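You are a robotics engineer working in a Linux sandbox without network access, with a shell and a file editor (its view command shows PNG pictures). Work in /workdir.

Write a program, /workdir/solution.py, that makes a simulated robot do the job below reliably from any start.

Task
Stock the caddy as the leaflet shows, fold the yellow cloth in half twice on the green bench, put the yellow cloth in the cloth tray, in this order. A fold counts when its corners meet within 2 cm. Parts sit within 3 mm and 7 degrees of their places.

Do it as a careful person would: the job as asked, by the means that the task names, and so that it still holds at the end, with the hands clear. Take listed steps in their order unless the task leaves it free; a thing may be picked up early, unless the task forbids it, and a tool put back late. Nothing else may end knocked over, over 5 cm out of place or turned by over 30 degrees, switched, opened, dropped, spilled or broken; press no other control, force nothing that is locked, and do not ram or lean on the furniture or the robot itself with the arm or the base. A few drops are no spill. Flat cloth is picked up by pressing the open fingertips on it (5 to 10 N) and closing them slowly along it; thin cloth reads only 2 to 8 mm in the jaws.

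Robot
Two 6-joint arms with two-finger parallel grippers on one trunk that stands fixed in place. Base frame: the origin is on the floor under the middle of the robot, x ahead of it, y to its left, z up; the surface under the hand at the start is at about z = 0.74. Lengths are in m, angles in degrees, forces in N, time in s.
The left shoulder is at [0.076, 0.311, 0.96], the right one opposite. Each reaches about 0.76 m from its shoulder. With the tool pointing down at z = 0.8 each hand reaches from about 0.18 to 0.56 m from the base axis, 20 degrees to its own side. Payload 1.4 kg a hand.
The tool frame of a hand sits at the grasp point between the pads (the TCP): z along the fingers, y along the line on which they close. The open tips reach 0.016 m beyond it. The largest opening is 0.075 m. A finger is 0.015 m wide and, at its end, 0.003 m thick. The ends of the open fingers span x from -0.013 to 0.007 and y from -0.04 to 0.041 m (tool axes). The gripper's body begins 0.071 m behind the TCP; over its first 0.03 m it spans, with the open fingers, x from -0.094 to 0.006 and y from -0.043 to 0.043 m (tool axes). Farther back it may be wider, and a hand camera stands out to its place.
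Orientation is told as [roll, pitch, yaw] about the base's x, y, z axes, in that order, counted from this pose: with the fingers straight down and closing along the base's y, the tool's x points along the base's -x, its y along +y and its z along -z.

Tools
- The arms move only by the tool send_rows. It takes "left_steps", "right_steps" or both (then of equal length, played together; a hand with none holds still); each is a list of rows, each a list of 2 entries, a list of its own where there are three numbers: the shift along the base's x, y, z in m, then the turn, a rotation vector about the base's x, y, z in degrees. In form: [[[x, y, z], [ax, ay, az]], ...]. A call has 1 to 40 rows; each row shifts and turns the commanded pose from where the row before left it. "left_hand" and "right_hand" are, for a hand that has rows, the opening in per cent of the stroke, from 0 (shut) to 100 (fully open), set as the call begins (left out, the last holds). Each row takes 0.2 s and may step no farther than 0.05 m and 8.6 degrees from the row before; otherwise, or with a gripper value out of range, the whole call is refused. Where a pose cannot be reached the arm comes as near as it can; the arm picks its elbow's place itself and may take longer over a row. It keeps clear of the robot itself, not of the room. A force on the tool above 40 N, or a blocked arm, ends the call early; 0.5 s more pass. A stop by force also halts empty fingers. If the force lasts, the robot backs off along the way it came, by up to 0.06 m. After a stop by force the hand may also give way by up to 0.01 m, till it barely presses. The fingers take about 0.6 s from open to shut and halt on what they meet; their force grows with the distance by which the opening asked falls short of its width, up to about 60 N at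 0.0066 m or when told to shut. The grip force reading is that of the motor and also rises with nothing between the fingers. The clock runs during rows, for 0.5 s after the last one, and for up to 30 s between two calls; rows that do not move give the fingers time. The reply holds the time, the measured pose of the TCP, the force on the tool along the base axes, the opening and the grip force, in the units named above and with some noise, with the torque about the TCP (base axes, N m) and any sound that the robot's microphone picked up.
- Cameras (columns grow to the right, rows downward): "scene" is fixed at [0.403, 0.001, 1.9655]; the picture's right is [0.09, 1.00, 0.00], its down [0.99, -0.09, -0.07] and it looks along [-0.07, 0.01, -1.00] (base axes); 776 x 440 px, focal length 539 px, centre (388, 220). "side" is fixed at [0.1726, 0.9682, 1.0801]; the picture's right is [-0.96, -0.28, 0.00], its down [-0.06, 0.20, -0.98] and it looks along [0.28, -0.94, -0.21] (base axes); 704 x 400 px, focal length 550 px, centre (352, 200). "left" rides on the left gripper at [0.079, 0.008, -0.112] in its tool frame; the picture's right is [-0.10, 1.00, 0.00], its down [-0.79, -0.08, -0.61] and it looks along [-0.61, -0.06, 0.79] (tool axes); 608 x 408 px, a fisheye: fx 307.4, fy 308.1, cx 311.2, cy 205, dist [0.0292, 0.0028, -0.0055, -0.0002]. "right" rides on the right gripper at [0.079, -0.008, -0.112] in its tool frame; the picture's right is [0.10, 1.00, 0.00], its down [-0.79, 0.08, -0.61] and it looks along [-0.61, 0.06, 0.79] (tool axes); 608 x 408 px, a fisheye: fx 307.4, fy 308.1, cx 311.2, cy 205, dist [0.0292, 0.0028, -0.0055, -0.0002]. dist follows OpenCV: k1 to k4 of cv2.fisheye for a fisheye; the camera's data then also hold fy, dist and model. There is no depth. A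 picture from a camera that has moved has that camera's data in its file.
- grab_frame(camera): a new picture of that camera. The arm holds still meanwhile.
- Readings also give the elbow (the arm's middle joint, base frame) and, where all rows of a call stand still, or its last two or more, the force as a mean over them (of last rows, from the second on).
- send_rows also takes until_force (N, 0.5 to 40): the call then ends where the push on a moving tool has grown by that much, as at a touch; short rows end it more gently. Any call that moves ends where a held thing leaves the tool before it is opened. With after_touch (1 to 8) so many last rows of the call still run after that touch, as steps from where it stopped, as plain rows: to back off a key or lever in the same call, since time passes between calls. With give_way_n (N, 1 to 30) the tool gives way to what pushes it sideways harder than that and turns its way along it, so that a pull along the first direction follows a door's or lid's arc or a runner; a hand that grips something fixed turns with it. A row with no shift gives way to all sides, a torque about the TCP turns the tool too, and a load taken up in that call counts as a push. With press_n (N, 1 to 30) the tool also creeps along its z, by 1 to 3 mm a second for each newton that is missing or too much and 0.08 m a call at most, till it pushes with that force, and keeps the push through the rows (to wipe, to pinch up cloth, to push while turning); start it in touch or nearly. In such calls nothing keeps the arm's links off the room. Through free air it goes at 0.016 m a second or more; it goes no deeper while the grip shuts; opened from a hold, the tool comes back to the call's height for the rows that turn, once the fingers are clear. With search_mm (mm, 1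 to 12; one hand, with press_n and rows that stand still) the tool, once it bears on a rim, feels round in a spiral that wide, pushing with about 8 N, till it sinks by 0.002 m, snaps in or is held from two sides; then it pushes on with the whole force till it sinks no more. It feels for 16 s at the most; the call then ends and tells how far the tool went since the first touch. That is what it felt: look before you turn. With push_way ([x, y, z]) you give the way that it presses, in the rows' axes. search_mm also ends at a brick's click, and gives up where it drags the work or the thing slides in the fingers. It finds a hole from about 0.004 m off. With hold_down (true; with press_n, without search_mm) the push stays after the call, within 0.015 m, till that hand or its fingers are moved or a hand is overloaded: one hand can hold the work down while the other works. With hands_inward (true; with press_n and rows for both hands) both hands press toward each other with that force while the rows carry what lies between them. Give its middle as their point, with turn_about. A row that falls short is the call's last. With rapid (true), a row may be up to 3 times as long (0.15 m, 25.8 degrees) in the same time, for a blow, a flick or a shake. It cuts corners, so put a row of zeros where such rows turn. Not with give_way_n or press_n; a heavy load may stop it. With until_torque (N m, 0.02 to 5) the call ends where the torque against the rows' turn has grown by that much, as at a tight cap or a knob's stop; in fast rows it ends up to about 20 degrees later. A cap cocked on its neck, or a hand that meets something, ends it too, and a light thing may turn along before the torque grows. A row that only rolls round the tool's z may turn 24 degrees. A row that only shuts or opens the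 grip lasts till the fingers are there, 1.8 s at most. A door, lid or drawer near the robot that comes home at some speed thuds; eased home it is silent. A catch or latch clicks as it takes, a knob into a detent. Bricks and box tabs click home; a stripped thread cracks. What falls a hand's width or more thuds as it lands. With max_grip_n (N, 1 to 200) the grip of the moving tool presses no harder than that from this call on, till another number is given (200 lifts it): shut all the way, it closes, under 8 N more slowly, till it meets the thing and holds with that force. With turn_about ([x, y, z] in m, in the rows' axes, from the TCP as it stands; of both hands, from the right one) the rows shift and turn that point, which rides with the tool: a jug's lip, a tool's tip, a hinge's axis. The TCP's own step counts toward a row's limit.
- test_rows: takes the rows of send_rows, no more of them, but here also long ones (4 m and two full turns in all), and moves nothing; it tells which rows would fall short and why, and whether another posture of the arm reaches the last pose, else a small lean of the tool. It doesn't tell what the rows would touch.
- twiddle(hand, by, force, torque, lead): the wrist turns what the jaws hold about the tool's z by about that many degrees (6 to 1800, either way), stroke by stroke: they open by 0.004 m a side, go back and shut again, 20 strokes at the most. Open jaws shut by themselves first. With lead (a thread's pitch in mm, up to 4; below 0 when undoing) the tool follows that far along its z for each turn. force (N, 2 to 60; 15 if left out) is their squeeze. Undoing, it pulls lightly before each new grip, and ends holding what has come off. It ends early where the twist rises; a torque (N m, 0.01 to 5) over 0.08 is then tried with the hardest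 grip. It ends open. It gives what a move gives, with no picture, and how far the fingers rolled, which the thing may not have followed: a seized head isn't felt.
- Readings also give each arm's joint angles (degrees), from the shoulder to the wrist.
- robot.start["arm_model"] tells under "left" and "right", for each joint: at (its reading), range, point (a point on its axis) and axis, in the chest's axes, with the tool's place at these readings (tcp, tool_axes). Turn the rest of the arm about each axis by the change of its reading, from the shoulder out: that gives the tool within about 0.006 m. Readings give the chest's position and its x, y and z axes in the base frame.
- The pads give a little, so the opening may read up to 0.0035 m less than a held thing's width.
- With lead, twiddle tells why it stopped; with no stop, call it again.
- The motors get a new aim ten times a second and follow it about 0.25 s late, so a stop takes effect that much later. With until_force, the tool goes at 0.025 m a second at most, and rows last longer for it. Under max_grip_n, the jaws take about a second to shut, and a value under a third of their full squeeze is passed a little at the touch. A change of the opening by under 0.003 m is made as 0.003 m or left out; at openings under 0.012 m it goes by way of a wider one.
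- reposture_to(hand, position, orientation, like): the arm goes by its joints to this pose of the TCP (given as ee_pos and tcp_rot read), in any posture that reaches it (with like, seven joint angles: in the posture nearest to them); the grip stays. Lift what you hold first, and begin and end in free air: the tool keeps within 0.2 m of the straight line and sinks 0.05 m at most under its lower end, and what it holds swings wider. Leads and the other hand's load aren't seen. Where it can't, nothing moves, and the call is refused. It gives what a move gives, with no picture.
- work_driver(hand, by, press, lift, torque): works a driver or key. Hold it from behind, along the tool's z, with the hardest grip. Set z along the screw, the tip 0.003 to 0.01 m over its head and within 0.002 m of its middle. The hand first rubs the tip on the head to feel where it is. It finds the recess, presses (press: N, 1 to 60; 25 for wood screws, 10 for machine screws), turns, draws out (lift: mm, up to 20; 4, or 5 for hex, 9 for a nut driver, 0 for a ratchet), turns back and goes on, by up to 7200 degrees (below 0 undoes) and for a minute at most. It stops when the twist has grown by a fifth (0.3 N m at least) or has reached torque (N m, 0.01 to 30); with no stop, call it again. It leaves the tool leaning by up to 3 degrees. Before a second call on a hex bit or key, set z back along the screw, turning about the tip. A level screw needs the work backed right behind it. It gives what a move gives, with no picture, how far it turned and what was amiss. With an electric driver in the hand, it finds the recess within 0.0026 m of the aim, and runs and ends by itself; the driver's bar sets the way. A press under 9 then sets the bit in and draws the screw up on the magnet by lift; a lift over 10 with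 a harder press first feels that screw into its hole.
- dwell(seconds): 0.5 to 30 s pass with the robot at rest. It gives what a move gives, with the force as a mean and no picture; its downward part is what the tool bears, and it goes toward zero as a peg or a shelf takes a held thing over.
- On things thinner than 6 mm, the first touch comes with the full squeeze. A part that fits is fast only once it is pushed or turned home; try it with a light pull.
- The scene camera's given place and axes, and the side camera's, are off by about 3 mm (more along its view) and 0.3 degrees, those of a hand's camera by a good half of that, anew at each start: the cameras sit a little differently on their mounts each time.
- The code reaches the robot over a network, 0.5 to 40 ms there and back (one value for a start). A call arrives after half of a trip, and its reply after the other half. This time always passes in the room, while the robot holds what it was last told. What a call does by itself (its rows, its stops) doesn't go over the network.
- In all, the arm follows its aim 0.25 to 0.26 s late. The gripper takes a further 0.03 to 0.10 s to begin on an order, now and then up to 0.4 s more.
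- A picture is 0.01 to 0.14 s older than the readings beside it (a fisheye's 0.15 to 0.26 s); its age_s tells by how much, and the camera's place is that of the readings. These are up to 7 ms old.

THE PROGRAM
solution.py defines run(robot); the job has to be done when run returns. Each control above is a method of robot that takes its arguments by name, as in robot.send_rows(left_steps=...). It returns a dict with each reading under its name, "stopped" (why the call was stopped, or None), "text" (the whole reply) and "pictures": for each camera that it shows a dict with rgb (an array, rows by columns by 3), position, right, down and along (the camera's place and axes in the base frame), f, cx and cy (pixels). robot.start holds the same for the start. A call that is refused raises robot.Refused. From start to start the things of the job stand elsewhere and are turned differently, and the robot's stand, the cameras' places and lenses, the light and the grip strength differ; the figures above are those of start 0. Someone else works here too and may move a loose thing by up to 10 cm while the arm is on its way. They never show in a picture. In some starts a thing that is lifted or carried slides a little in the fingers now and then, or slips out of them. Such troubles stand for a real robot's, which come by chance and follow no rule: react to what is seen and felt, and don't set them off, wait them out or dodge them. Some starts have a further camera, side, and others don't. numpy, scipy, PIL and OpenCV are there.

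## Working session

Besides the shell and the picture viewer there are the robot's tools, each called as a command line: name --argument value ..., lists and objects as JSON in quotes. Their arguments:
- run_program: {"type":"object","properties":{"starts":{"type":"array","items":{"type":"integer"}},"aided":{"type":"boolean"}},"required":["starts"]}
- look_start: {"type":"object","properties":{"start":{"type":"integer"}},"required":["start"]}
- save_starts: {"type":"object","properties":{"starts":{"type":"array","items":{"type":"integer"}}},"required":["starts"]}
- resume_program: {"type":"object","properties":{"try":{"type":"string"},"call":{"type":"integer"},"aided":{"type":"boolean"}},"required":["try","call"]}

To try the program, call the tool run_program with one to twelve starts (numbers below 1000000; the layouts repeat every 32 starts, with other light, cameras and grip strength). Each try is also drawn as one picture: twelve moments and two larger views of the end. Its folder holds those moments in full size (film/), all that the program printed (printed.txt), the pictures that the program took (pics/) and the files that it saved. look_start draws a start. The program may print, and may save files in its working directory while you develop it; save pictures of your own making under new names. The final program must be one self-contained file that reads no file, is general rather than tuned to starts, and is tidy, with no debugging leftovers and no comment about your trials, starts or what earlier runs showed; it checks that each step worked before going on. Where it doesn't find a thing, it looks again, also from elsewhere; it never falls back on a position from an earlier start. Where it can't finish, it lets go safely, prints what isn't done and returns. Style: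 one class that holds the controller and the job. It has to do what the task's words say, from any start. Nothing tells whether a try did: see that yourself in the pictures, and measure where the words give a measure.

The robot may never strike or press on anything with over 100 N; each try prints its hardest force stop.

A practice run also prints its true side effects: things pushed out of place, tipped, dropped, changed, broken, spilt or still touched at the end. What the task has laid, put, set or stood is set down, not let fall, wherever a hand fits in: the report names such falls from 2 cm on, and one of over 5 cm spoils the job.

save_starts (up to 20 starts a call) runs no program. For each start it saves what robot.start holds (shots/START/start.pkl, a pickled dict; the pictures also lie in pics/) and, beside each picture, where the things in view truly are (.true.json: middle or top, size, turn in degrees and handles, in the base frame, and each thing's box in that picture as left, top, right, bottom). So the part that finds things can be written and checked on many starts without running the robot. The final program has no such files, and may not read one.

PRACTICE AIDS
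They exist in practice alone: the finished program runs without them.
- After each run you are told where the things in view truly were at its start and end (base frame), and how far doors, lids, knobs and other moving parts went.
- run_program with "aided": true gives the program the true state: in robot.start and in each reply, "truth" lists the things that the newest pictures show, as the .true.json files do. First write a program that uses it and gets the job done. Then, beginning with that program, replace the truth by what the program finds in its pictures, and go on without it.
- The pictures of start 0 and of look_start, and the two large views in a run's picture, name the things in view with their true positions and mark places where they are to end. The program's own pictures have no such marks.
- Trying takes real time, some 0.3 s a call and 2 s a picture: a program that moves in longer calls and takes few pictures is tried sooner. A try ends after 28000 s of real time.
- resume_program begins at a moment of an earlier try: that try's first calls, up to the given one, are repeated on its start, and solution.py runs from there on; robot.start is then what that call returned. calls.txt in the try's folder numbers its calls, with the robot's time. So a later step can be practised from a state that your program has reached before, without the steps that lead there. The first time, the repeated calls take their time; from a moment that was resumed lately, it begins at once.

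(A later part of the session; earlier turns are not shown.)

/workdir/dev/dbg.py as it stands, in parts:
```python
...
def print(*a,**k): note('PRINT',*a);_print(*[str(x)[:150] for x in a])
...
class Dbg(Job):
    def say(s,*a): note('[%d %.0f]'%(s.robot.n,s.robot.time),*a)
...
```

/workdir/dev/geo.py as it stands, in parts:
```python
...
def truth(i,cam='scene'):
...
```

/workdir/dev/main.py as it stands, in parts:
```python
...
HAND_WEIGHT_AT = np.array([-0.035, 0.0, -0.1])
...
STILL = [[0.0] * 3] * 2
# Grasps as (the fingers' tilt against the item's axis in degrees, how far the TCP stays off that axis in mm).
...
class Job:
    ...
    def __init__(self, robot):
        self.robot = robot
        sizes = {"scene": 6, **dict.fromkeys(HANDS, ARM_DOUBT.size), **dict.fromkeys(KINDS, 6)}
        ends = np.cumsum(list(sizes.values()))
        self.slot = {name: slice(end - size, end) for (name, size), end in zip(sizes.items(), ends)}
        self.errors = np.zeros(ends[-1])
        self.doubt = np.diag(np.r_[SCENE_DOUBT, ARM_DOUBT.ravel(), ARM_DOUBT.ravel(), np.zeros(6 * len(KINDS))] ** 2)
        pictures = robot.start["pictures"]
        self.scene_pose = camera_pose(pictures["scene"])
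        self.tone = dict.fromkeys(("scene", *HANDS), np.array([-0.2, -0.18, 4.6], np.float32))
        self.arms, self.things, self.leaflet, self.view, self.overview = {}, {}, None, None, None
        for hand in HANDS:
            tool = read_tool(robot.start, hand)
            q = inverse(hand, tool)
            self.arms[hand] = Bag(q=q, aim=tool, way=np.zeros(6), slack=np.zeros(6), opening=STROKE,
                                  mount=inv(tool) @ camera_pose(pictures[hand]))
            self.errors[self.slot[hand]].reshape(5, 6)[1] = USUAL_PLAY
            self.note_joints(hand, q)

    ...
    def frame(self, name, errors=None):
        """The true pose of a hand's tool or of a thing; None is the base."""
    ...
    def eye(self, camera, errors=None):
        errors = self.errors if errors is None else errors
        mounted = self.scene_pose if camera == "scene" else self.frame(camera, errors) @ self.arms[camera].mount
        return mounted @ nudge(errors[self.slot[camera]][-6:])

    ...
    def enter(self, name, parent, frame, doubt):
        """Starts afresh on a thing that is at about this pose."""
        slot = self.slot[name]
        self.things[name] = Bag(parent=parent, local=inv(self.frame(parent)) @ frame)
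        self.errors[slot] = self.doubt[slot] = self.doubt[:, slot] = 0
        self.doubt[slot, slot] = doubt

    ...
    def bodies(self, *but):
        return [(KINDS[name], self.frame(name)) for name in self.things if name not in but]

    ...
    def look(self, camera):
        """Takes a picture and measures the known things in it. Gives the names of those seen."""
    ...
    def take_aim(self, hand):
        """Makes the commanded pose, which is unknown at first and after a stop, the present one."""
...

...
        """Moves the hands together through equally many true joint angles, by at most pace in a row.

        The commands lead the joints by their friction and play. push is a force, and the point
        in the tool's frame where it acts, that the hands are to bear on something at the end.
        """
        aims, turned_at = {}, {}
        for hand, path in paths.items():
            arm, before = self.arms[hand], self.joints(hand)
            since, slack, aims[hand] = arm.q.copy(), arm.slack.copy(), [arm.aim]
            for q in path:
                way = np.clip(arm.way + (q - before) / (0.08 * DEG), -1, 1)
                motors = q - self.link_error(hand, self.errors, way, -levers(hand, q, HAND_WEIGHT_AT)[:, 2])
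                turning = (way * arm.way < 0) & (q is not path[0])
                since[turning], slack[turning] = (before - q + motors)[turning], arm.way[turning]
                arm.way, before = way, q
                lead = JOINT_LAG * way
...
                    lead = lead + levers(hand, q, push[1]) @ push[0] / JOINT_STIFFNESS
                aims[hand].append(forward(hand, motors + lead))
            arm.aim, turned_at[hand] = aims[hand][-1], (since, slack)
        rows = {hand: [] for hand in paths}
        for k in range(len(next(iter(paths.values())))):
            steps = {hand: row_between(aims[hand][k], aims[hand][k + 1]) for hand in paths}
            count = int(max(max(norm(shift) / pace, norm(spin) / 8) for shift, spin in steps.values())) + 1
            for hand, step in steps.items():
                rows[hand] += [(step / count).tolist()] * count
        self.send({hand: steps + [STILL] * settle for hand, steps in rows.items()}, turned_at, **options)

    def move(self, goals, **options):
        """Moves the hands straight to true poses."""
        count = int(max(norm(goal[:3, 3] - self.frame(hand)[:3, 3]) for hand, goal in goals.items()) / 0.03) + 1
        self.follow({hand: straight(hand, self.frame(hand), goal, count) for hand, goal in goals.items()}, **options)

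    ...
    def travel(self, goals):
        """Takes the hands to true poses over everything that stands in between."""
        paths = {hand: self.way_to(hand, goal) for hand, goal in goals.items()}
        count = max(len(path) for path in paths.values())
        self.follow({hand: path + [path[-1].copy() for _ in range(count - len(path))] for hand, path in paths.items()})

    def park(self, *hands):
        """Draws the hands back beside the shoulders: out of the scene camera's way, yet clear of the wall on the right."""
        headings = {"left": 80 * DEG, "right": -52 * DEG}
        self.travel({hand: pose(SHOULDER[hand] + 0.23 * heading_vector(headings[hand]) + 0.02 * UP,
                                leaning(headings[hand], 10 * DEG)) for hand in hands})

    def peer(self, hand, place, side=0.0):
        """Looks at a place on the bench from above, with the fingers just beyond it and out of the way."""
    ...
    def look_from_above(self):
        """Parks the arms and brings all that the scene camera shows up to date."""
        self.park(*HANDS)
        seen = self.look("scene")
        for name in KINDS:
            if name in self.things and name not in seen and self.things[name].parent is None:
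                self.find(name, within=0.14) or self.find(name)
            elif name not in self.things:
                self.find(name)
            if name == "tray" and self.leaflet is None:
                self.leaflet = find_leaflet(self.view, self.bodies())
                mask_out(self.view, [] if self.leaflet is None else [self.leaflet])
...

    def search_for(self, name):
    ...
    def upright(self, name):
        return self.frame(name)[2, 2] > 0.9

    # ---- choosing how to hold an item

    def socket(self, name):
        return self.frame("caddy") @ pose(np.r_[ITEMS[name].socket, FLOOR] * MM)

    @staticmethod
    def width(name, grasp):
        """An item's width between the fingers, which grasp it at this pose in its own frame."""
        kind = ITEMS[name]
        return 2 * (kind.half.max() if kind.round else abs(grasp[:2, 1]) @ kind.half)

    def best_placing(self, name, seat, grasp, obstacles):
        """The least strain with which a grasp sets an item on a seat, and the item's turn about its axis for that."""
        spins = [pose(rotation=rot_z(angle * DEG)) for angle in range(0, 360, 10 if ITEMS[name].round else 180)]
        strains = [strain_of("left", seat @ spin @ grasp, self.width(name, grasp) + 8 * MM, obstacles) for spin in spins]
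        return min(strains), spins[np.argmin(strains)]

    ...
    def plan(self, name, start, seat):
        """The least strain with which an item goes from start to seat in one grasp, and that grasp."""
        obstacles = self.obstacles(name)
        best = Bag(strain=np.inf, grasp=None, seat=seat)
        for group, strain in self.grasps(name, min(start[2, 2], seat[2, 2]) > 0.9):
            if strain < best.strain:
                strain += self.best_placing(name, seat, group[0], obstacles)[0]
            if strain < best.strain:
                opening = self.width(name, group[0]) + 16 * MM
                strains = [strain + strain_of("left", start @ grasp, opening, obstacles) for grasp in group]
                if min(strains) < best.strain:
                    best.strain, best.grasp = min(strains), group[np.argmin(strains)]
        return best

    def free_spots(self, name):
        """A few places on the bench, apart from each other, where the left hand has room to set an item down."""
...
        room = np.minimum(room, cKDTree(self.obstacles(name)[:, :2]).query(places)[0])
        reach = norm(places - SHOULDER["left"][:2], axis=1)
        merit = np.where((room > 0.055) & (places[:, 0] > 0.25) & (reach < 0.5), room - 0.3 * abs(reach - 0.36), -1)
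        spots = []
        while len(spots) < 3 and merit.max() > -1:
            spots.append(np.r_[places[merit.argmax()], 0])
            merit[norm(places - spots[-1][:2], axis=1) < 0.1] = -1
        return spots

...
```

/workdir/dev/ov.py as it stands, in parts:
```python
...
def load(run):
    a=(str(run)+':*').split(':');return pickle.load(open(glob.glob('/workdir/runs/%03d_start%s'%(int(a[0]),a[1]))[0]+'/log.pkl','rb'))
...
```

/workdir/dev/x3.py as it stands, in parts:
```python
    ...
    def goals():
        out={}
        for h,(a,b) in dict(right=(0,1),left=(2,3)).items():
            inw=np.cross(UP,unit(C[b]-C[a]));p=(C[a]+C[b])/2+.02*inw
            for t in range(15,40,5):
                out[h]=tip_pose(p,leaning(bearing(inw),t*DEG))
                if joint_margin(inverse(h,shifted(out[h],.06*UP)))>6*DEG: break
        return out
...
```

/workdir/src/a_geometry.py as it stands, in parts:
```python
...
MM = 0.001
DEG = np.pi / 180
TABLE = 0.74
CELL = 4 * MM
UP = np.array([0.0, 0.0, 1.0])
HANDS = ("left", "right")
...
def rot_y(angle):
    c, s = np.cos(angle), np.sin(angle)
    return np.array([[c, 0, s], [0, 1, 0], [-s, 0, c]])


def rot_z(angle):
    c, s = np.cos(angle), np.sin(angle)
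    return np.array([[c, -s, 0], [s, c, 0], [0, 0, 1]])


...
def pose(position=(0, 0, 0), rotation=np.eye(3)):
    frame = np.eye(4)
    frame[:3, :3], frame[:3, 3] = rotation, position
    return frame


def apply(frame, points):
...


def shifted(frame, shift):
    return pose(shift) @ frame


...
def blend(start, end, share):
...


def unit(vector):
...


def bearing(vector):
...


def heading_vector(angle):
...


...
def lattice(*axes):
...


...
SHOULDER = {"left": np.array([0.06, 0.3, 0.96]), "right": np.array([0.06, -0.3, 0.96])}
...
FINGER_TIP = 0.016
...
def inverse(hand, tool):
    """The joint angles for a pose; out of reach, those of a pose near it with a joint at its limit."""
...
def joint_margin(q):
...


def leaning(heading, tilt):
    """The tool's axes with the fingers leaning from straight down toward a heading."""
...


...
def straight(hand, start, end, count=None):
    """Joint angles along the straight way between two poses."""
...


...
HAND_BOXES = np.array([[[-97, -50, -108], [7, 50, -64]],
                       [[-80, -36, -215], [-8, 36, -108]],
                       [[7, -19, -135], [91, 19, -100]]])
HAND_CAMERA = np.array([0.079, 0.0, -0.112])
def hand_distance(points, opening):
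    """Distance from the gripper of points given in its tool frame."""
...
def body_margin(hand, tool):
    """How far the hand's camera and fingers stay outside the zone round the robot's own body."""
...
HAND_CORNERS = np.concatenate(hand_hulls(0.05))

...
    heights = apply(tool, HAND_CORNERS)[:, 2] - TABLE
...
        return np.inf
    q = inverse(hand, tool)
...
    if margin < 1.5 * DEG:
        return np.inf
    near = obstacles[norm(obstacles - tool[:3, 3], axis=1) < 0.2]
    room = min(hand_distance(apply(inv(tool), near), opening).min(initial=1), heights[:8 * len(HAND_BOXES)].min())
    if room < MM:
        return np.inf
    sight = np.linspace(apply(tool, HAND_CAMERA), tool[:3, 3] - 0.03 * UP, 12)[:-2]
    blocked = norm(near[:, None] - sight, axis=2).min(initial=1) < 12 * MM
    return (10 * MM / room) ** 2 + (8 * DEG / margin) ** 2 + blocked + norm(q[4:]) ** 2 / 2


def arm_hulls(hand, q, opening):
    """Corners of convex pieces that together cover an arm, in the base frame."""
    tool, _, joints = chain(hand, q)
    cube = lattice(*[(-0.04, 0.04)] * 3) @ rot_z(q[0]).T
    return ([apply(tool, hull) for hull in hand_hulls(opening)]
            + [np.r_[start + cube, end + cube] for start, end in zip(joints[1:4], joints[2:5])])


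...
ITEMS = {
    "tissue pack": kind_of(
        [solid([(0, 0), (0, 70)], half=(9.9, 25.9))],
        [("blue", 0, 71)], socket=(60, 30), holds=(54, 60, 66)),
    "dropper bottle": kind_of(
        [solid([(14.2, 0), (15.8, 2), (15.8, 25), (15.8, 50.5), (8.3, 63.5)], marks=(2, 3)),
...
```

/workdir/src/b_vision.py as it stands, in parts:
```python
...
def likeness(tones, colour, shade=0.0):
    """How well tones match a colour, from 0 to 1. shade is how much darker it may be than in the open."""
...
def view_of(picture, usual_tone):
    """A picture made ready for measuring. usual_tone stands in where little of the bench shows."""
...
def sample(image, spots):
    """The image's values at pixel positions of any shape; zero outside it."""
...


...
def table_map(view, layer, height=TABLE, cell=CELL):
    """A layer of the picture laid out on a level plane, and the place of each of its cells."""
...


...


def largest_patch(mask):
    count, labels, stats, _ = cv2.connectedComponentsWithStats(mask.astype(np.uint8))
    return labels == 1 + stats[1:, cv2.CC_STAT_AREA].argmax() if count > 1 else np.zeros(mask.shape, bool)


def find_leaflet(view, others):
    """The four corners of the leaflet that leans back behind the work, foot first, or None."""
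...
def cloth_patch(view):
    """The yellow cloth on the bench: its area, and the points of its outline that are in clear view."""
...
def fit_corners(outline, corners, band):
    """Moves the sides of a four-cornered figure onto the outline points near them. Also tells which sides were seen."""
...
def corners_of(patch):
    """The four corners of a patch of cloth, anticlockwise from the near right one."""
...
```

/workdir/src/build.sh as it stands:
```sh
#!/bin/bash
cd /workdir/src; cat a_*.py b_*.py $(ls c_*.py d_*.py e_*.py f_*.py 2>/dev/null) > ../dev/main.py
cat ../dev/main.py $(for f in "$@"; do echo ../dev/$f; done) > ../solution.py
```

```bash
cd /workdir/src; python - <<'E'
s=open('d_caddy.py').read()
a=s.index("    @staticmethod\n    def strain(");b=s.index("    def best_placing")
s=s[:a]+s[b:]
s=s.replace("self.strain(seat @ spin @ grasp,","strain_of(\"left\", seat @ spin @ grasp,").replace("self.strain(start @ grasp,","strain_of(\"left\", start @ grasp,")
s=s.replace('''        bench, places = table_map(self.view, likeness(self.view.tones, "bench") * self.view.clear)
        bench = cv2.medianBlur((bench > 0.3).astype(np.uint8), 3)
        self.bare = np.dstack([places[..., :2], cv2.distanceTransform(bench, cv2.DIST_L2, 5) * CELL])[::5, ::5].reshape(-1, 3)
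''','''        self.overview = self.view
''')
s=s.replace('''        places, room = self.bare[:, :2], np.minimum(self.bare[:, 2] + 0.025, 0.1)
''','''        places = lattice(np.arange(0.2, 0.7, 0.02), np.arange(-0.2, 0.7, 0.02))
        room = np.minimum(room_map(self.overview, "bench")(places) + 0.025, 0.1)
''')
open('d_caddy.py','w').write(s)
s=open('c_core.py').read()
s=s.replace("self.view, self.bare = {}, {}, None, None, None","self.view, self.overview = {}, {}, None, None, None")
open('c_core.py','w').write(s)
s=open('a_geometry.py').read()
s=s.replace('''def arm_hulls(''','''def strain_of(hand, tool, opening, obstacles):
    """How awkward a pose of a hand is; infinite if it is out of reach or too tight."""
    heights = apply(tool, HAND_CORNERS)[:, 2] - TABLE
    if heights.min() < 2 * MM or body_margin(hand, tool) < 0:
        return np.inf
    q = inverse(hand, tool)
    margin = min(joint_margin(q), joint_margin(inverse(hand, shifted(tool, 0.04 * UP))))
    if margin < 1.5 * DEG:
        return np.inf
    near = obstacles[norm(obstacles - tool[:3, 3], axis=1) < 0.2]
    room = min(hand_distance(apply(inv(tool), near), opening).min(initial=1), heights[:8 * len(HAND_BOXES)].min())
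    if room < MM:
        return np.inf
    sight = np.linspace(apply(tool, HAND_CAMERA), tool[:3, 3] - 0.03 * UP, 12)[:-2]
    blocked = norm(near[:, None] - sight, axis=2).min(initial=1) < 12 * MM
    return (10 * MM / room) ** 2 + (8 * DEG / margin) ** 2 + blocked + norm(q[4:]) ** 2 / 2


def arm_hulls(''')
open('a_geometry.py','w').write(s)
s=open('b_vision.py').read()
s=s.replace('''def largest_patch(''','''def room_map(view, *colours):
    """A function that tells how far places lie within the part of the bench that shows these colours; outside, below 0."""
    layer, places = table_map(view, np.max([likeness(view.tones, colour) for colour in colours], 0) * view.clear)
    inside = cv2.medianBlur((layer > 0.15).astype(np.uint8), 5)
    depth = CELL * (cv2.distanceTransform(inside, cv2.DIST_L2, 5) - cv2.distanceTransform(1 - inside, cv2.DIST_L2, 5))
    return lambda points: sample(depth, (points[..., 1::-1] - places[0, 0, 1::-1]) / CELL)


def largest_patch(''')
open('b_vision.py','w').write(s)
s=open('c_core.py').read()
s=s.replace('''STILL = ''','''SHEET, HANG, TRAIL, INSET = 0.296, 0.17, 0.18, 0.02
TIP = FINGER_TIP * UP
P = dict(op=0.045, op2=0.045, op3=0.04, f=7, stretch=0.015, low=0.008, bias=0.0, shift=0.0, inset=0.02, roll=0)
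STILL = ''')
open('c_core.py','w').write(s)
E
cat > e_cloth.py <<'E'

    # ---- the cloth
    # A fold's frame lies on the bench in the middle of the fold, with its y along the fold. The cloth is pinched on
    # the fold and lifted, so that both halves hang and their corners meet; then it is laid down, trailing behind.

    @staticmethod
    def fold_frame(start, end):
        return pose((start + end) / 2, rot_z(bearing(end - start) - np.pi / 2))

    @staticmethod
    def pinch_grasp(along, side, tilt):
        """A tool's pose in a fold's frame: the fingertips on the fold, closing across it, the camera on one side."""
        return pose((0, along, 0), leaning(-side * np.pi / 2, tilt * DEG)) @ pose(-TIP)

    def laying(self, end, way, roll, trail=TRAIL):
        """A fold's poses from hanging to lying at end, with the cloth trailing toward way times its x."""
        return [end @ pose((way * trail * share, 0, P["low"] + (HANG - P["low"]) * share), rot_y(-way * roll * DEG))
                for share in np.linspace(1, 0, 9)]

    def bench_cost(self):
        """A function that tells how badly the cloth would lie on a rectangle, given by a frame and its spans."""
        floor, things = room_map(self.overview, "bench", "yellow"), cKDTree(self.obstacles()[:, :2])

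        def cost(frame, xs, ys):
            points = apply(frame, lattice(np.linspace(*xs, 9), np.linspace(*ys, 11), [0]))
            room = min(floor(points).min() + 0.01, things.query(points[:, :2])[0].min())
            return (max(0.015 - room, 0) / 0.007) ** 2

        return cost

    def plan_lay(self, fold, choices, ends, opening, trail=TRAIL):
        """The easiest way to pinch a fold, with one of the choices of grasps for each hand, and lay it down.

        ends lists (cost, pose of the fold, way), cheapest first.
        """
        obstacles, best = self.obstacles(), Bag(strain=np.inf)
        choices = {hand: [(cost + strain_of(hand, shifted(fold, 6 * MM * UP) @ grasp, opening, obstacles), grasp)
                          for cost, grasp in options] for hand, options in choices.items()}
        least = sum(min(cost for cost, _ in options) for options in choices.values())
        for (cost, end, way), roll in itertools.product(ends, (0, 12, 24)):
            if cost + least >= best.strain:
                break
            path, strain, grasps = self.laying(end, way, roll, trail), cost + ((roll - P["roll"]) / 20) ** 2, {}
            for hand, options in choices.items():
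                strains = [cost + sum(strain_of(hand, frame @ grasp, 0.02, obstacles) for frame in path[::4]) / 3
                           if cost < np.inf else cost for cost, grasp in options]
                strain, grasps[hand] = strain + min(strains), options[np.argmin(strains)][1]
            if strain < best.strain:
                best = Bag(strain=strain, fold=fold, grasps=grasps, path=path, end=end, way=way)
        return best

    def bench_ends(self, fold, width, cost, handy):
        """A few ways to lay a fold down near where it is, where there is room, and near a handy place."""
        ends = []
        for way, back, aside in itertools.product((1, -1), (0.03, 0.06, 0.09, 0.12, 0.15), (0, -0.02, 0.02, -0.04, 0.04)):
            end = fold @ pose((-way * back, aside, 0))
            middle = apply(end, (way * SHEET / 4, 0, 0))
            ends.append((cost(end, (-way * 0.01, way * (TRAIL - 0.01)), (-width / 2, width / 2))
                         + (norm(middle[:2] - handy) / 0.08) ** 2, end, way))
        return sorted(ends, key=lambda option: option[0])[:12]

    def plan_first_fold(self, corners, cost):
        fold = self.fold_frame(corners[:2].mean(0), corners[2:].mean(0))
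        along = norm(corners[:2].mean(0) - corners[2:].mean(0)) / 2 - P["inset"]
        choices = {hand: [(((tilt - 15) / 20) ** 2, self.pinch_grasp(side * along, side, tilt)) for tilt in (15, 22, 30, 38)]
                   for hand, side in zip(HANDS, (1, -1))}
        return self.plan_lay(fold, choices, self.bench_ends(fold, SHEET, cost, (0.4, -0.03)), P["op"] + 0.015)

    def survey_cloth(self):
        """The corners of the cloth, anticlockwise from the near right one, as seen from above."""
        for _ in range(3):
            self.look_from_above()
            patch = cloth_patch(self.view)
            if patch is not None:
                return corners_of(patch)
        raise RuntimeError("the cloth is nowhere to be seen")

    def sight_cloth(self, hand, corners):
        """Corrects the corners of the cloth, or of a part of it, by a hand's picture."""
        self.look(hand)
        patch = cloth_patch(self.view)
        if patch is None:
            raise RuntimeError("the cloth has been moved")
        corners, seen = fit_corners(patch.rim[patch.free], corners, 0.02)
        if not seen[1] or not seen[3]:
            raise RuntimeError("the cloth has been moved")
        return corners

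    def press(self, goals, force):
        self.move({hand: shifted(goal, 0.008 * UP) for hand, goal in goals.items()}, pace=0.015)
        self.move(goals, pace=0.006, push=(-force * UP, TIP), settle=2)

    def rise(self, hands, height=0.07):
        self.move({hand: shifted(self.frame(hand), height * UP) for hand in hands}, pace=0.02)

    def slide_cloth(self, corners, cost):
        """Draws the open cloth to where both hands can fold it, unless it lies there already."""
        middle, options = corners.mean(0), []
        here = self.plan_first_fold(corners, cost).strain
        if here < 9:
            return False
        yaw = bearing(corners[1] + corners[2] - corners[0] - corners[3])
        for dx, dy, spin in itertools.product(np.arange(-0.16, 0.07, 0.02), np.arange(-0.08, 0.13, 0.02), (0, -yaw)):
            motion = pose(middle + (dx, dy, 0), rot_z(spin)) @ pose(-middle)
            room = cost(motion @ pose(middle, rot_z(yaw)), *[(-SHEET / 2, SHEET / 2)] * 2)
            options.append((room, room + (norm((middle + (dx, dy, 0) - (0.42, 0, TABLE))) / 0.1) ** 2, motion))
        options = [(room + self.plan_first_fold(apply(motion, corners), cost).strain, motion)
                   for room, _, motion in sorted(options, key=lambda option: option[1])[:10]]
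        strain, motion = min(options, key=lambda option: option[0])
        if strain > here - 3:
            return False
        obstacles, drags = self.obstacles(), []
        for hand, back, tilt in itertools.product(HANDS, (0.1, 0.05), (0, 10, 20, 30)):
            place = middle - back * heading_vector(yaw)
            tool = pose(place, leaning(bearing(place - SHOULDER[hand]), tilt * DEG)) @ pose(-TIP)
            strains = [strain_of(hand, shifted(end, 6 * MM * UP), 0.06, obstacles) for end in (tool, motion @ tool)]
            drags.append((sum(strains) - 10 * back + tilt / 30, hand, tool))
        strain, hand, tool = min(drags, key=lambda option: option[0])
        if strain == np.inf:
            raise RuntimeError("the cloth is out of reach")
        self.grip({hand: 0.06})
        self.travel({hand: shifted(tool, 0.03 * UP)})
        self.press({hand: tool}, 5)
        self.follow({hand: straight(hand, tool, motion @ tool, 8)}, pace=0.012, push=(-5 * UP, TIP), pushing=True)
        self.rise([hand])
        return True

    def pinch(self, plan, parts, opening):
        """Pinches the cloth on a fold. Each hand aims by the corners of a part of it that the fold cuts in halves.

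        The second and the fourth side of a part are its ends; after closing, they must have come in alike.
        """
        def goal(hand):
            corners = parts[hand]
            fold = self.fold_frame(corners[:2].mean(0), corners[2:].mean(0))
            return fold @ pose((0, aims[hand](corners), 0)) @ pose(-apply(plan.grasps[hand], TIP)) @ plan.grasps[hand]

        def ends(hand):
            corners = parts[hand]
            middles = (corners[[1, 3]] + corners[[2, 0]]) / 2
            return abs(apply(inv(self.frame(hand)), middles)[:, 1])

        half = lambda corners: norm(corners[:2].mean(0) - corners[2:].mean(0)) / 2
        aims = {"left": lambda c: half(c) - P["inset"], "right": lambda c: P["inset"] - half(c)} if len(parts) == 2 else dict.fromkeys(parts, lambda c: P["bias"] * np.sign(c[:2].mean(0)[0] - c[2:].mean(0)[0]))
        self.grip(dict.fromkeys(parts, opening))
        self.travel({hand: shifted(goal(hand), 0.07 * UP) for hand in parts})
        for attempt in range(3):
            for hand in parts:
                parts[hand] = self.sight_cloth(hand, parts[hand])
            self.press({hand: goal(hand) for hand in parts}, P["f"])
            before = {}
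            for hand in parts:
                parts[hand] = self.sight_cloth(hand, parts[hand])
                before[hand] = ends(hand)
            self.grip(dict.fromkeys(parts, 0), force=6, rows=12)
            soft = {hand: self.arms[hand].gap for hand in parts}
            self.grip(dict.fromkeys(parts, 0))
            good, flat = True, dict(parts)
            for hand, corners in flat.items():
                inward = 0.4 * opening * unit(corners[1] - corners[0]) * np.array([[1], [-1], [-1], [1]])
                parts[hand] = self.sight_cloth(hand, corners + inward)
                after = ends(hand)
                self.say("PINCH", hand, before[hand] * 1000, after * 1000, "soft %.1f firm %.1f" % (soft[hand] * 1000, self.arms[hand].gap * 1000), self.arms[hand].force)
                good &= abs(after[0] - after[1]) < 0.01 and (before[hand] - after).sum() > 0.6 * opening and self.arms[hand].gap > 1.6 * MM
            self.cl("pinched")
            if good:
                return
            self.grip(dict.fromkeys(parts, opening), rows=4)
            self.rise(parts)
            parts.update(flat)
        raise RuntimeError("the fingers do not get hold of the cloth")

    def carry(self, frames, grasps, **options):
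        self.follow({hand: [inverse(hand, frame @ grasp) for frame in frames] for hand, grasp in grasps.items()}, **options)

    def hang_and_lay(self, plan, stretch=0.0):
        """Lifts the pinched fold until the cloth hangs, lays it down as planned and lets go."""
        hands = list(plan.grasps)
        tips = [apply(self.frame(hand), TIP) * (1, 1, 0) + TABLE * UP for hand in hands]
        fold = self.fold_frame(*tips[::-1]) if len(hands) == 2 else pose(tips[0], self.frame(hands[0])[:3, :3] @ plan.grasps[hands[0]][:3, :3].T)
        fold = pose(fold[:3, 3], rot_z(bearing(fold[:3, 0])))
        slack = {hand: shifted(grasp, (0, np.sign(grasp[1, 3]) * (SHEET / 2 - P["inset"]) - apply(grasp, TIP)[1], 0)) if len(hands) == 2 else grasp
                 for hand, grasp in plan.grasps.items()}
        taut = {hand: shifted(grasp, (0, np.sign(grasp[1, 3]) * stretch, 0)) for hand, grasp in slack.items()}
        top = shifted(fold, (plan.path[0][2, 3] + 0.025 * (len(hands) == 1) - TABLE) * UP)
        self.carry([shifted(fold, 0.015 * UP)], taut, pace=0.008)
        self.carry([blend(fold, top, share) for share in np.linspace(0.25, 1, 6)], taut, pace=0.025)
        self.cl("lifted", *hands)
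        over = shifted(plan.path[0], (top[2, 3] - plan.path[0][2, 3]) * UP)
        self.carry([blend(top, over, share) for share in np.linspace(0.125, 1, 8)], taut, pace=0.025, settle=3)
        self.carry(plan.path, taut, pace=0.015)
        self.carry(plan.path[-1:], slack, pace=0.01)
        self.cl("laid", *hands)
        self.grip(dict.fromkeys(hands, 0.025), rows=3)
        self.rise(hands, 0.08)

    def fold_once(self):
        corners = self.survey_cloth()
        for _ in range(3):
            if not self.slide_cloth(corners, self.bench_cost()):
                break
            corners = self.survey_cloth()
            self.cl("slid")
        plan = self.plan_first_fold(corners, self.bench_cost())
        if plan.strain == np.inf:
            raise RuntimeError("there is no room to fold the cloth")
        self.say("PLAN1", plan.strain, plan.end[:3, 3] * 1000, plan.way)
        inner = [corner + 0.09 * unit(other - corner) for corner, other in zip(corners, corners[::-1])]
        self.pinch(plan, {"left": np.array([*inner[3:1:-1], *corners[2:]]), "right": np.array([*corners[:2], *inner[1::-1]])}, P["op"])
        self.hang_and_lay(plan, P["stretch"])

    def fold_twice(self):
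        corners = self.survey_cloth()
        self.cl("FOLD1")
        if norm(corners[0] - corners[1]) < norm(corners[1] - corners[2]):
            corners = np.roll(corners, 1, 0)
        fold = self.fold_frame(corners[:2].mean(0), corners[2:].mean(0))
        ends = self.bench_ends(fold, SHEET / 2, self.bench_cost(), (0.4, -0.12))
        choices = [((tilt / 20) ** 2, self.pinch_grasp(0, side, tilt)) for side in (1, -1) for tilt in (0, 10, 20)]
        plan = min((self.plan_lay(fold, {hand: choices}, ends, P["op2"]) for hand in HANDS), key=lambda plan: plan.strain)
        if plan.strain == np.inf:
            raise RuntimeError("there is no room to fold the cloth")
        self.say("PLAN2", plan.strain, list(plan.grasps), plan.end[:3, 3] * 1000, plan.way)
        self.pinch(plan, dict.fromkeys(plan.grasps, corners), P["op2"])
        self.hang_and_lay(plan)
        return plan

    def stow_cloth(self, laid):
        corners = self.survey_cloth()
        self.cl("FOLD2")
        trailing = laid.way * laid.end[:3, 0]
        corners = np.roll(corners, -np.argmin((corners + np.roll(corners, 1, 0)) @ trailing), 0)
        fold = self.fold_frame(corners[0], corners[3])
        ends = []
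        for quarter, way in itertools.product(range(4), (1,)):
            tray = self.frame("tray") @ pose(4 * MM * UP, rot_z(quarter * np.pi / 2))
            ends.append((0, tray @ pose((-way * 0.068, 0, 0)), way))
        choices = [((tilt / 20) ** 2, self.pinch_grasp(0, side, tilt)) for side in (1, -1) for tilt in (0, 10, 20, 30)]
        plan = self.plan_lay(fold, {"right": choices}, ends, P["op3"], trail=0.145)
        if plan.strain == np.inf:
            raise RuntimeError("there is no way to the tray")
        self.say("PLAN3", plan.strain, plan.end[:3, 3] * 1000)
        grasp = plan.grasps["right"]
        self.grip({"right": P["op3"]})
        self.travel({"right": shifted(fold, 0.07 * UP) @ grasp})
        corners = self.sight_cloth("right", corners)
        fold = self.fold_frame(corners[0], corners[3]) @ pose((P["op3"] / 2 - 0.008, 0, 0))
        self.press({"right": fold @ grasp}, P["f"])
        self.cl("pressed", "right")
        if P["shift"]:
            self.arms["right"].opening = 0
            self.follow({"right": straight("right", fold @ grasp, fold @ pose((P["op3"] / 2, 0, 0)) @ grasp, 6)}, push=(-P["f"] * UP, TIP), pushing=True, settle=6, right_hand=0, max_grip_n=6)
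        else:
            self.grip({"right": 0}, force=6, rows=12)
        soft = self.arms["right"].gap
        self.grip({"right": 0})
        self.say("PINCH3", soft * 1000, self.arms["right"].gap * 1000)
        self.cl("pinched", "right")
        self.hang_and_lay(plan)
        self.survey_cloth()
        self.cl("TRAY")
E
python - <<'E'
s=open('/workdir/src/c_core.py').read()
s=s.replace("def follow(self, paths, pace=0.04, push=None, settle=1):","def follow(self, paths, pace=0.04, push=None, pushing=False, settle=1, **options):")
s=s.replace("if push is not None and q is path[-1]:","if push is not None and (pushing or q is path[-1]):")
s=s.replace("for hand, steps in rows.items()}, turned_at)","for hand, steps in rows.items()}, turned_at, **options)")
open('/workdir/src/c_core.py','w').write(s)
E
./build.sh; cd ../dev; cat > t_cplan.py <<'E'
from main import *;import geo,time,sys
np.set_printoptions(precision=0,suppress=True,linewidth=200)
class R: pass
class J(Job):
    def grip(s,*a,**k): raise StopIteration(a)
for i in map(int,sys.argv[1:]) if sys.argv[1:] else range(32):
    r=R();r.start=geo.load(i);j=J(r);T=geo.truth(i)
    for n,t in(('caddy','caddy'),('tray','cloth tray')):
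        o=T[t];m=o.get('centre',o.get('top'));j.enter(n,None,pose((m[0],m[1],TABLE),rot_z(o['yaw']*DEG)),np.eye(6)*1e-6)
    for n in ITEMS: j.enter(n,'caddy',j.socket(n),np.eye(6)*1e-6)
    v=view_of(r.start['pictures']['scene'],j.tone['scene']);j.leaflet=find_leaflet(v,j.bodies())
    b=T['green bench'];b=np.array(b.get('top',b.get('centre'))[:2])
    import main;main.room_map=lambda *a:(lambda p:(np.array([.395,.605])-abs(p[...,:2]-b)).min(-1))
    C=np.array(T['yellow cloth']['own_corners'])[[1,2,3,0]];C[:,2]=TABLE;cost=j.bench_cost();t=time.time();p=j.plan_first_fold(C,cost)
    out='%d %s here %.1f'%(i,C.mean(0)[:2]*1000,p.strain)
    if p.strain<99: out+=' tilts %s end %s %d'%([round(np.arccos(-g[2,2])/DEG) for g in p.grasps.values()],p.end[:2,3]*1000,p.way)
    try: j.slide_cloth(C,cost)
    except StopIteration as e:
        l=e.__traceback__.tb_next.tb_frame.f_locals;out+=' -> %s %.1f %s'%(apply(l['motion'],C).mean(0)[:2]*1000,min(o[0] for o in l['options']),l['hand'])
    except RuntimeError as e: out+=str(e)
    print(out,'%.1fs'%(time.time()-t))
E
python t_cplan.py
```

```text
0 [ 419. -130.] here 4.2 tilts [15, 15] end [475. -84.] -1 0.3s
1 [482.  53.] here 3.7 tilts [15, 15] end [511.  13.] -1 0.3s
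2 [444.  35.] here 8.3 tilts [15, 15] end [475.  54.] -1 0.4s
3 [472.  31.] here 8.2 tilts [15, 30] end [562.  50.] -1 0.4s
4 [424. -10.] here 3.0 tilts [15, 15] end [453.  -3.] -1 0.2s
5 [ 564. -159.] here inf -> [444. -99.] 3.1 right 1.8s
6 [ 501. -161.] here inf -> [401. -41.] 2.8 right 1.9s
7 [488.  26.] here 3.6 tilts [15, 15] end [521. -12.] -1 0.3s
8 [ 395. -132.] here 3.7 tilts [15, 15] end [455. -93.] -1 0.3s
9 [460.   1.] here 3.3 tilts [15, 15] end [490.   1.] -1 0.4s
10 [602. -83.] here inf -> [502. -23.] 3.8 right 1.5s
11 [367. -73.] here 2.8 tilts [15, 15] end [462. -47.] -1 0.4s
12 [527. -48.] here inf -> [407.  -8.] 2.7 right 2.0s
13 [ 441. -142.] here 4.1 tilts [15, 15] end [ 471. -102.] -1 0.3s
14 [404. -93.] here 3.0 tilts [15, 15] end [464. -54.] -1 0.3s
15 [ 514. -100.] here inf -> [394. -20.] 2.7 right 1.9s
16 [ 495. -138.] here 6.2 tilts [15, 15] end [ 522. -115.] -1 0.4s
17 [ 448. -144.] here inf -> [ 408. -103.] 3.7 right 2.2s
18 [512.  -4.] here 4.3 tilts [15, 15] end [542.  -2.] -1 0.2s
19 [593.  28.] here inf -> [493.  28.] 3.6 left 1.2s
20 [474. -56.] here 3.2 tilts [15, 15] end [503. -15.] -1 0.3s
21 [517.  -1.] here 4.5 tilts [15, 15] end [547.  -2.] -1 0.3s
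22 [ 477. -114.] here inf -> [397. -74.] 2.8 right 2.0s
23 [ 475. -104.] here 3.7 tilts [15, 15] end [501. -61.] -1 0.3s
24 [560. -16.] here inf -> [440.   4.] 3.0 right 2.0s
25 [424.  31.] here 4.6 tilts [15, 15] end [512.  14.] -1 0.4s
26 [488. -74.] here 4.5 tilts [15, 15] end [518. -69.] -1 0.3s
27 [ 410. -149.] here 6.5 tilts [15, 15] end [ 440. -149.] -1 0.4s
28 [460. -99.] here 8.9 tilts [15, 15] end [490. -99.] -1 0.2s
29 [426. -63.] here 3.0 tilts [15, 15] end [449. -18.] -1 0.2s
30 [429. -77.] here 3.1 tilts [15, 15] end [453. -33.] -1 0.3s
31 [387.  57.] here 3.9 tilts [15, 15] end [447.  65.] -1 0.2s
```

```bash
cd /workdir/dev; cat > x4.py <<'E'
def cl(j,tag,*cams):
    if tag not in('start','FOLD1','FOLD2','TRAY','slid'):
        for c in (*cams,'scene'): j.robot.grab_frame(camera=c)
    t=j.robot.truth.get('yellow cloth');c=np.array(t['own_corners'])*1000
    j.say('CLOTH',tag,c.round().astype(int).tolist(),'top',t.get('top_z'),'open',t.get('lies_open'))
    r=lambda v:v[:2].round().astype(int).tolist()
    if tag=='FOLD1': print('F1',r(c[0]-c[3]),r(c[1]-c[2]))
    if tag in('FOLD2','TRAY'): print(tag,[r(x-c.mean(0)) for x in c],round(max(norm(a-b) for a in c for b in c)))
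    return c
Dbg.cl=cl
VAR={}
exec(open('/dev/null').read())
def experiment(j):
    for h in HANDS: j.take_aim(h)
    j.look_from_above()
    c=cl(j,'start');V=VAR[min(VAR,key=lambda k:norm(c.mean(0)[:2]-k))];P.update(V);print(V)
    for side in (.3,-.4): j.peer('left',j.frame('caddy')[:3,3],side)
    j.peer('left',j.frame('caddy')[:3,3]*.5+.5*c.mean(0)/1000,-.8)
    j.park('left')
    for side in (.6,-.4,0): j.peer('right',j.frame('tray')[:3,3],side)
    j.fold_once()
    j.stow_cloth(j.fold_twice())
E
sed -i '/^exec(open/d' x4.py
cat > var.py <<'E'
import sys,geo,numpy as np
V=eval(sys.argv[1]);out={}
for i,v in V.items(): out[tuple(int(x) for x in np.array(geo.truth(i%32)['yellow cloth']['own_corners']).mean(0)[:2]*1000)]=v
open('v_.py','w').write('VAR='+repr(out)+'\n')
E
python var.py "{0:dict(op=.04,stretch=.01),4:dict(op=.04,stretch=.02,shift=1),8:dict(op=.05,stretch=.01,shift=1),14:dict(op=.05,stretch=.02,f=10),11:dict(op=.06,op2=.06,shift=1),30:dict(op=.04,op2=.035,f=10,shift=1),5:dict(bias=.01),10:dict(bias=-.01,shift=1),17:dict(f=5),29:dict(inset=.03,roll=24,shift=1)}"; cd ../src; ./build.sh dbg.py x4.py v_.py
```

```text
(no output)
```

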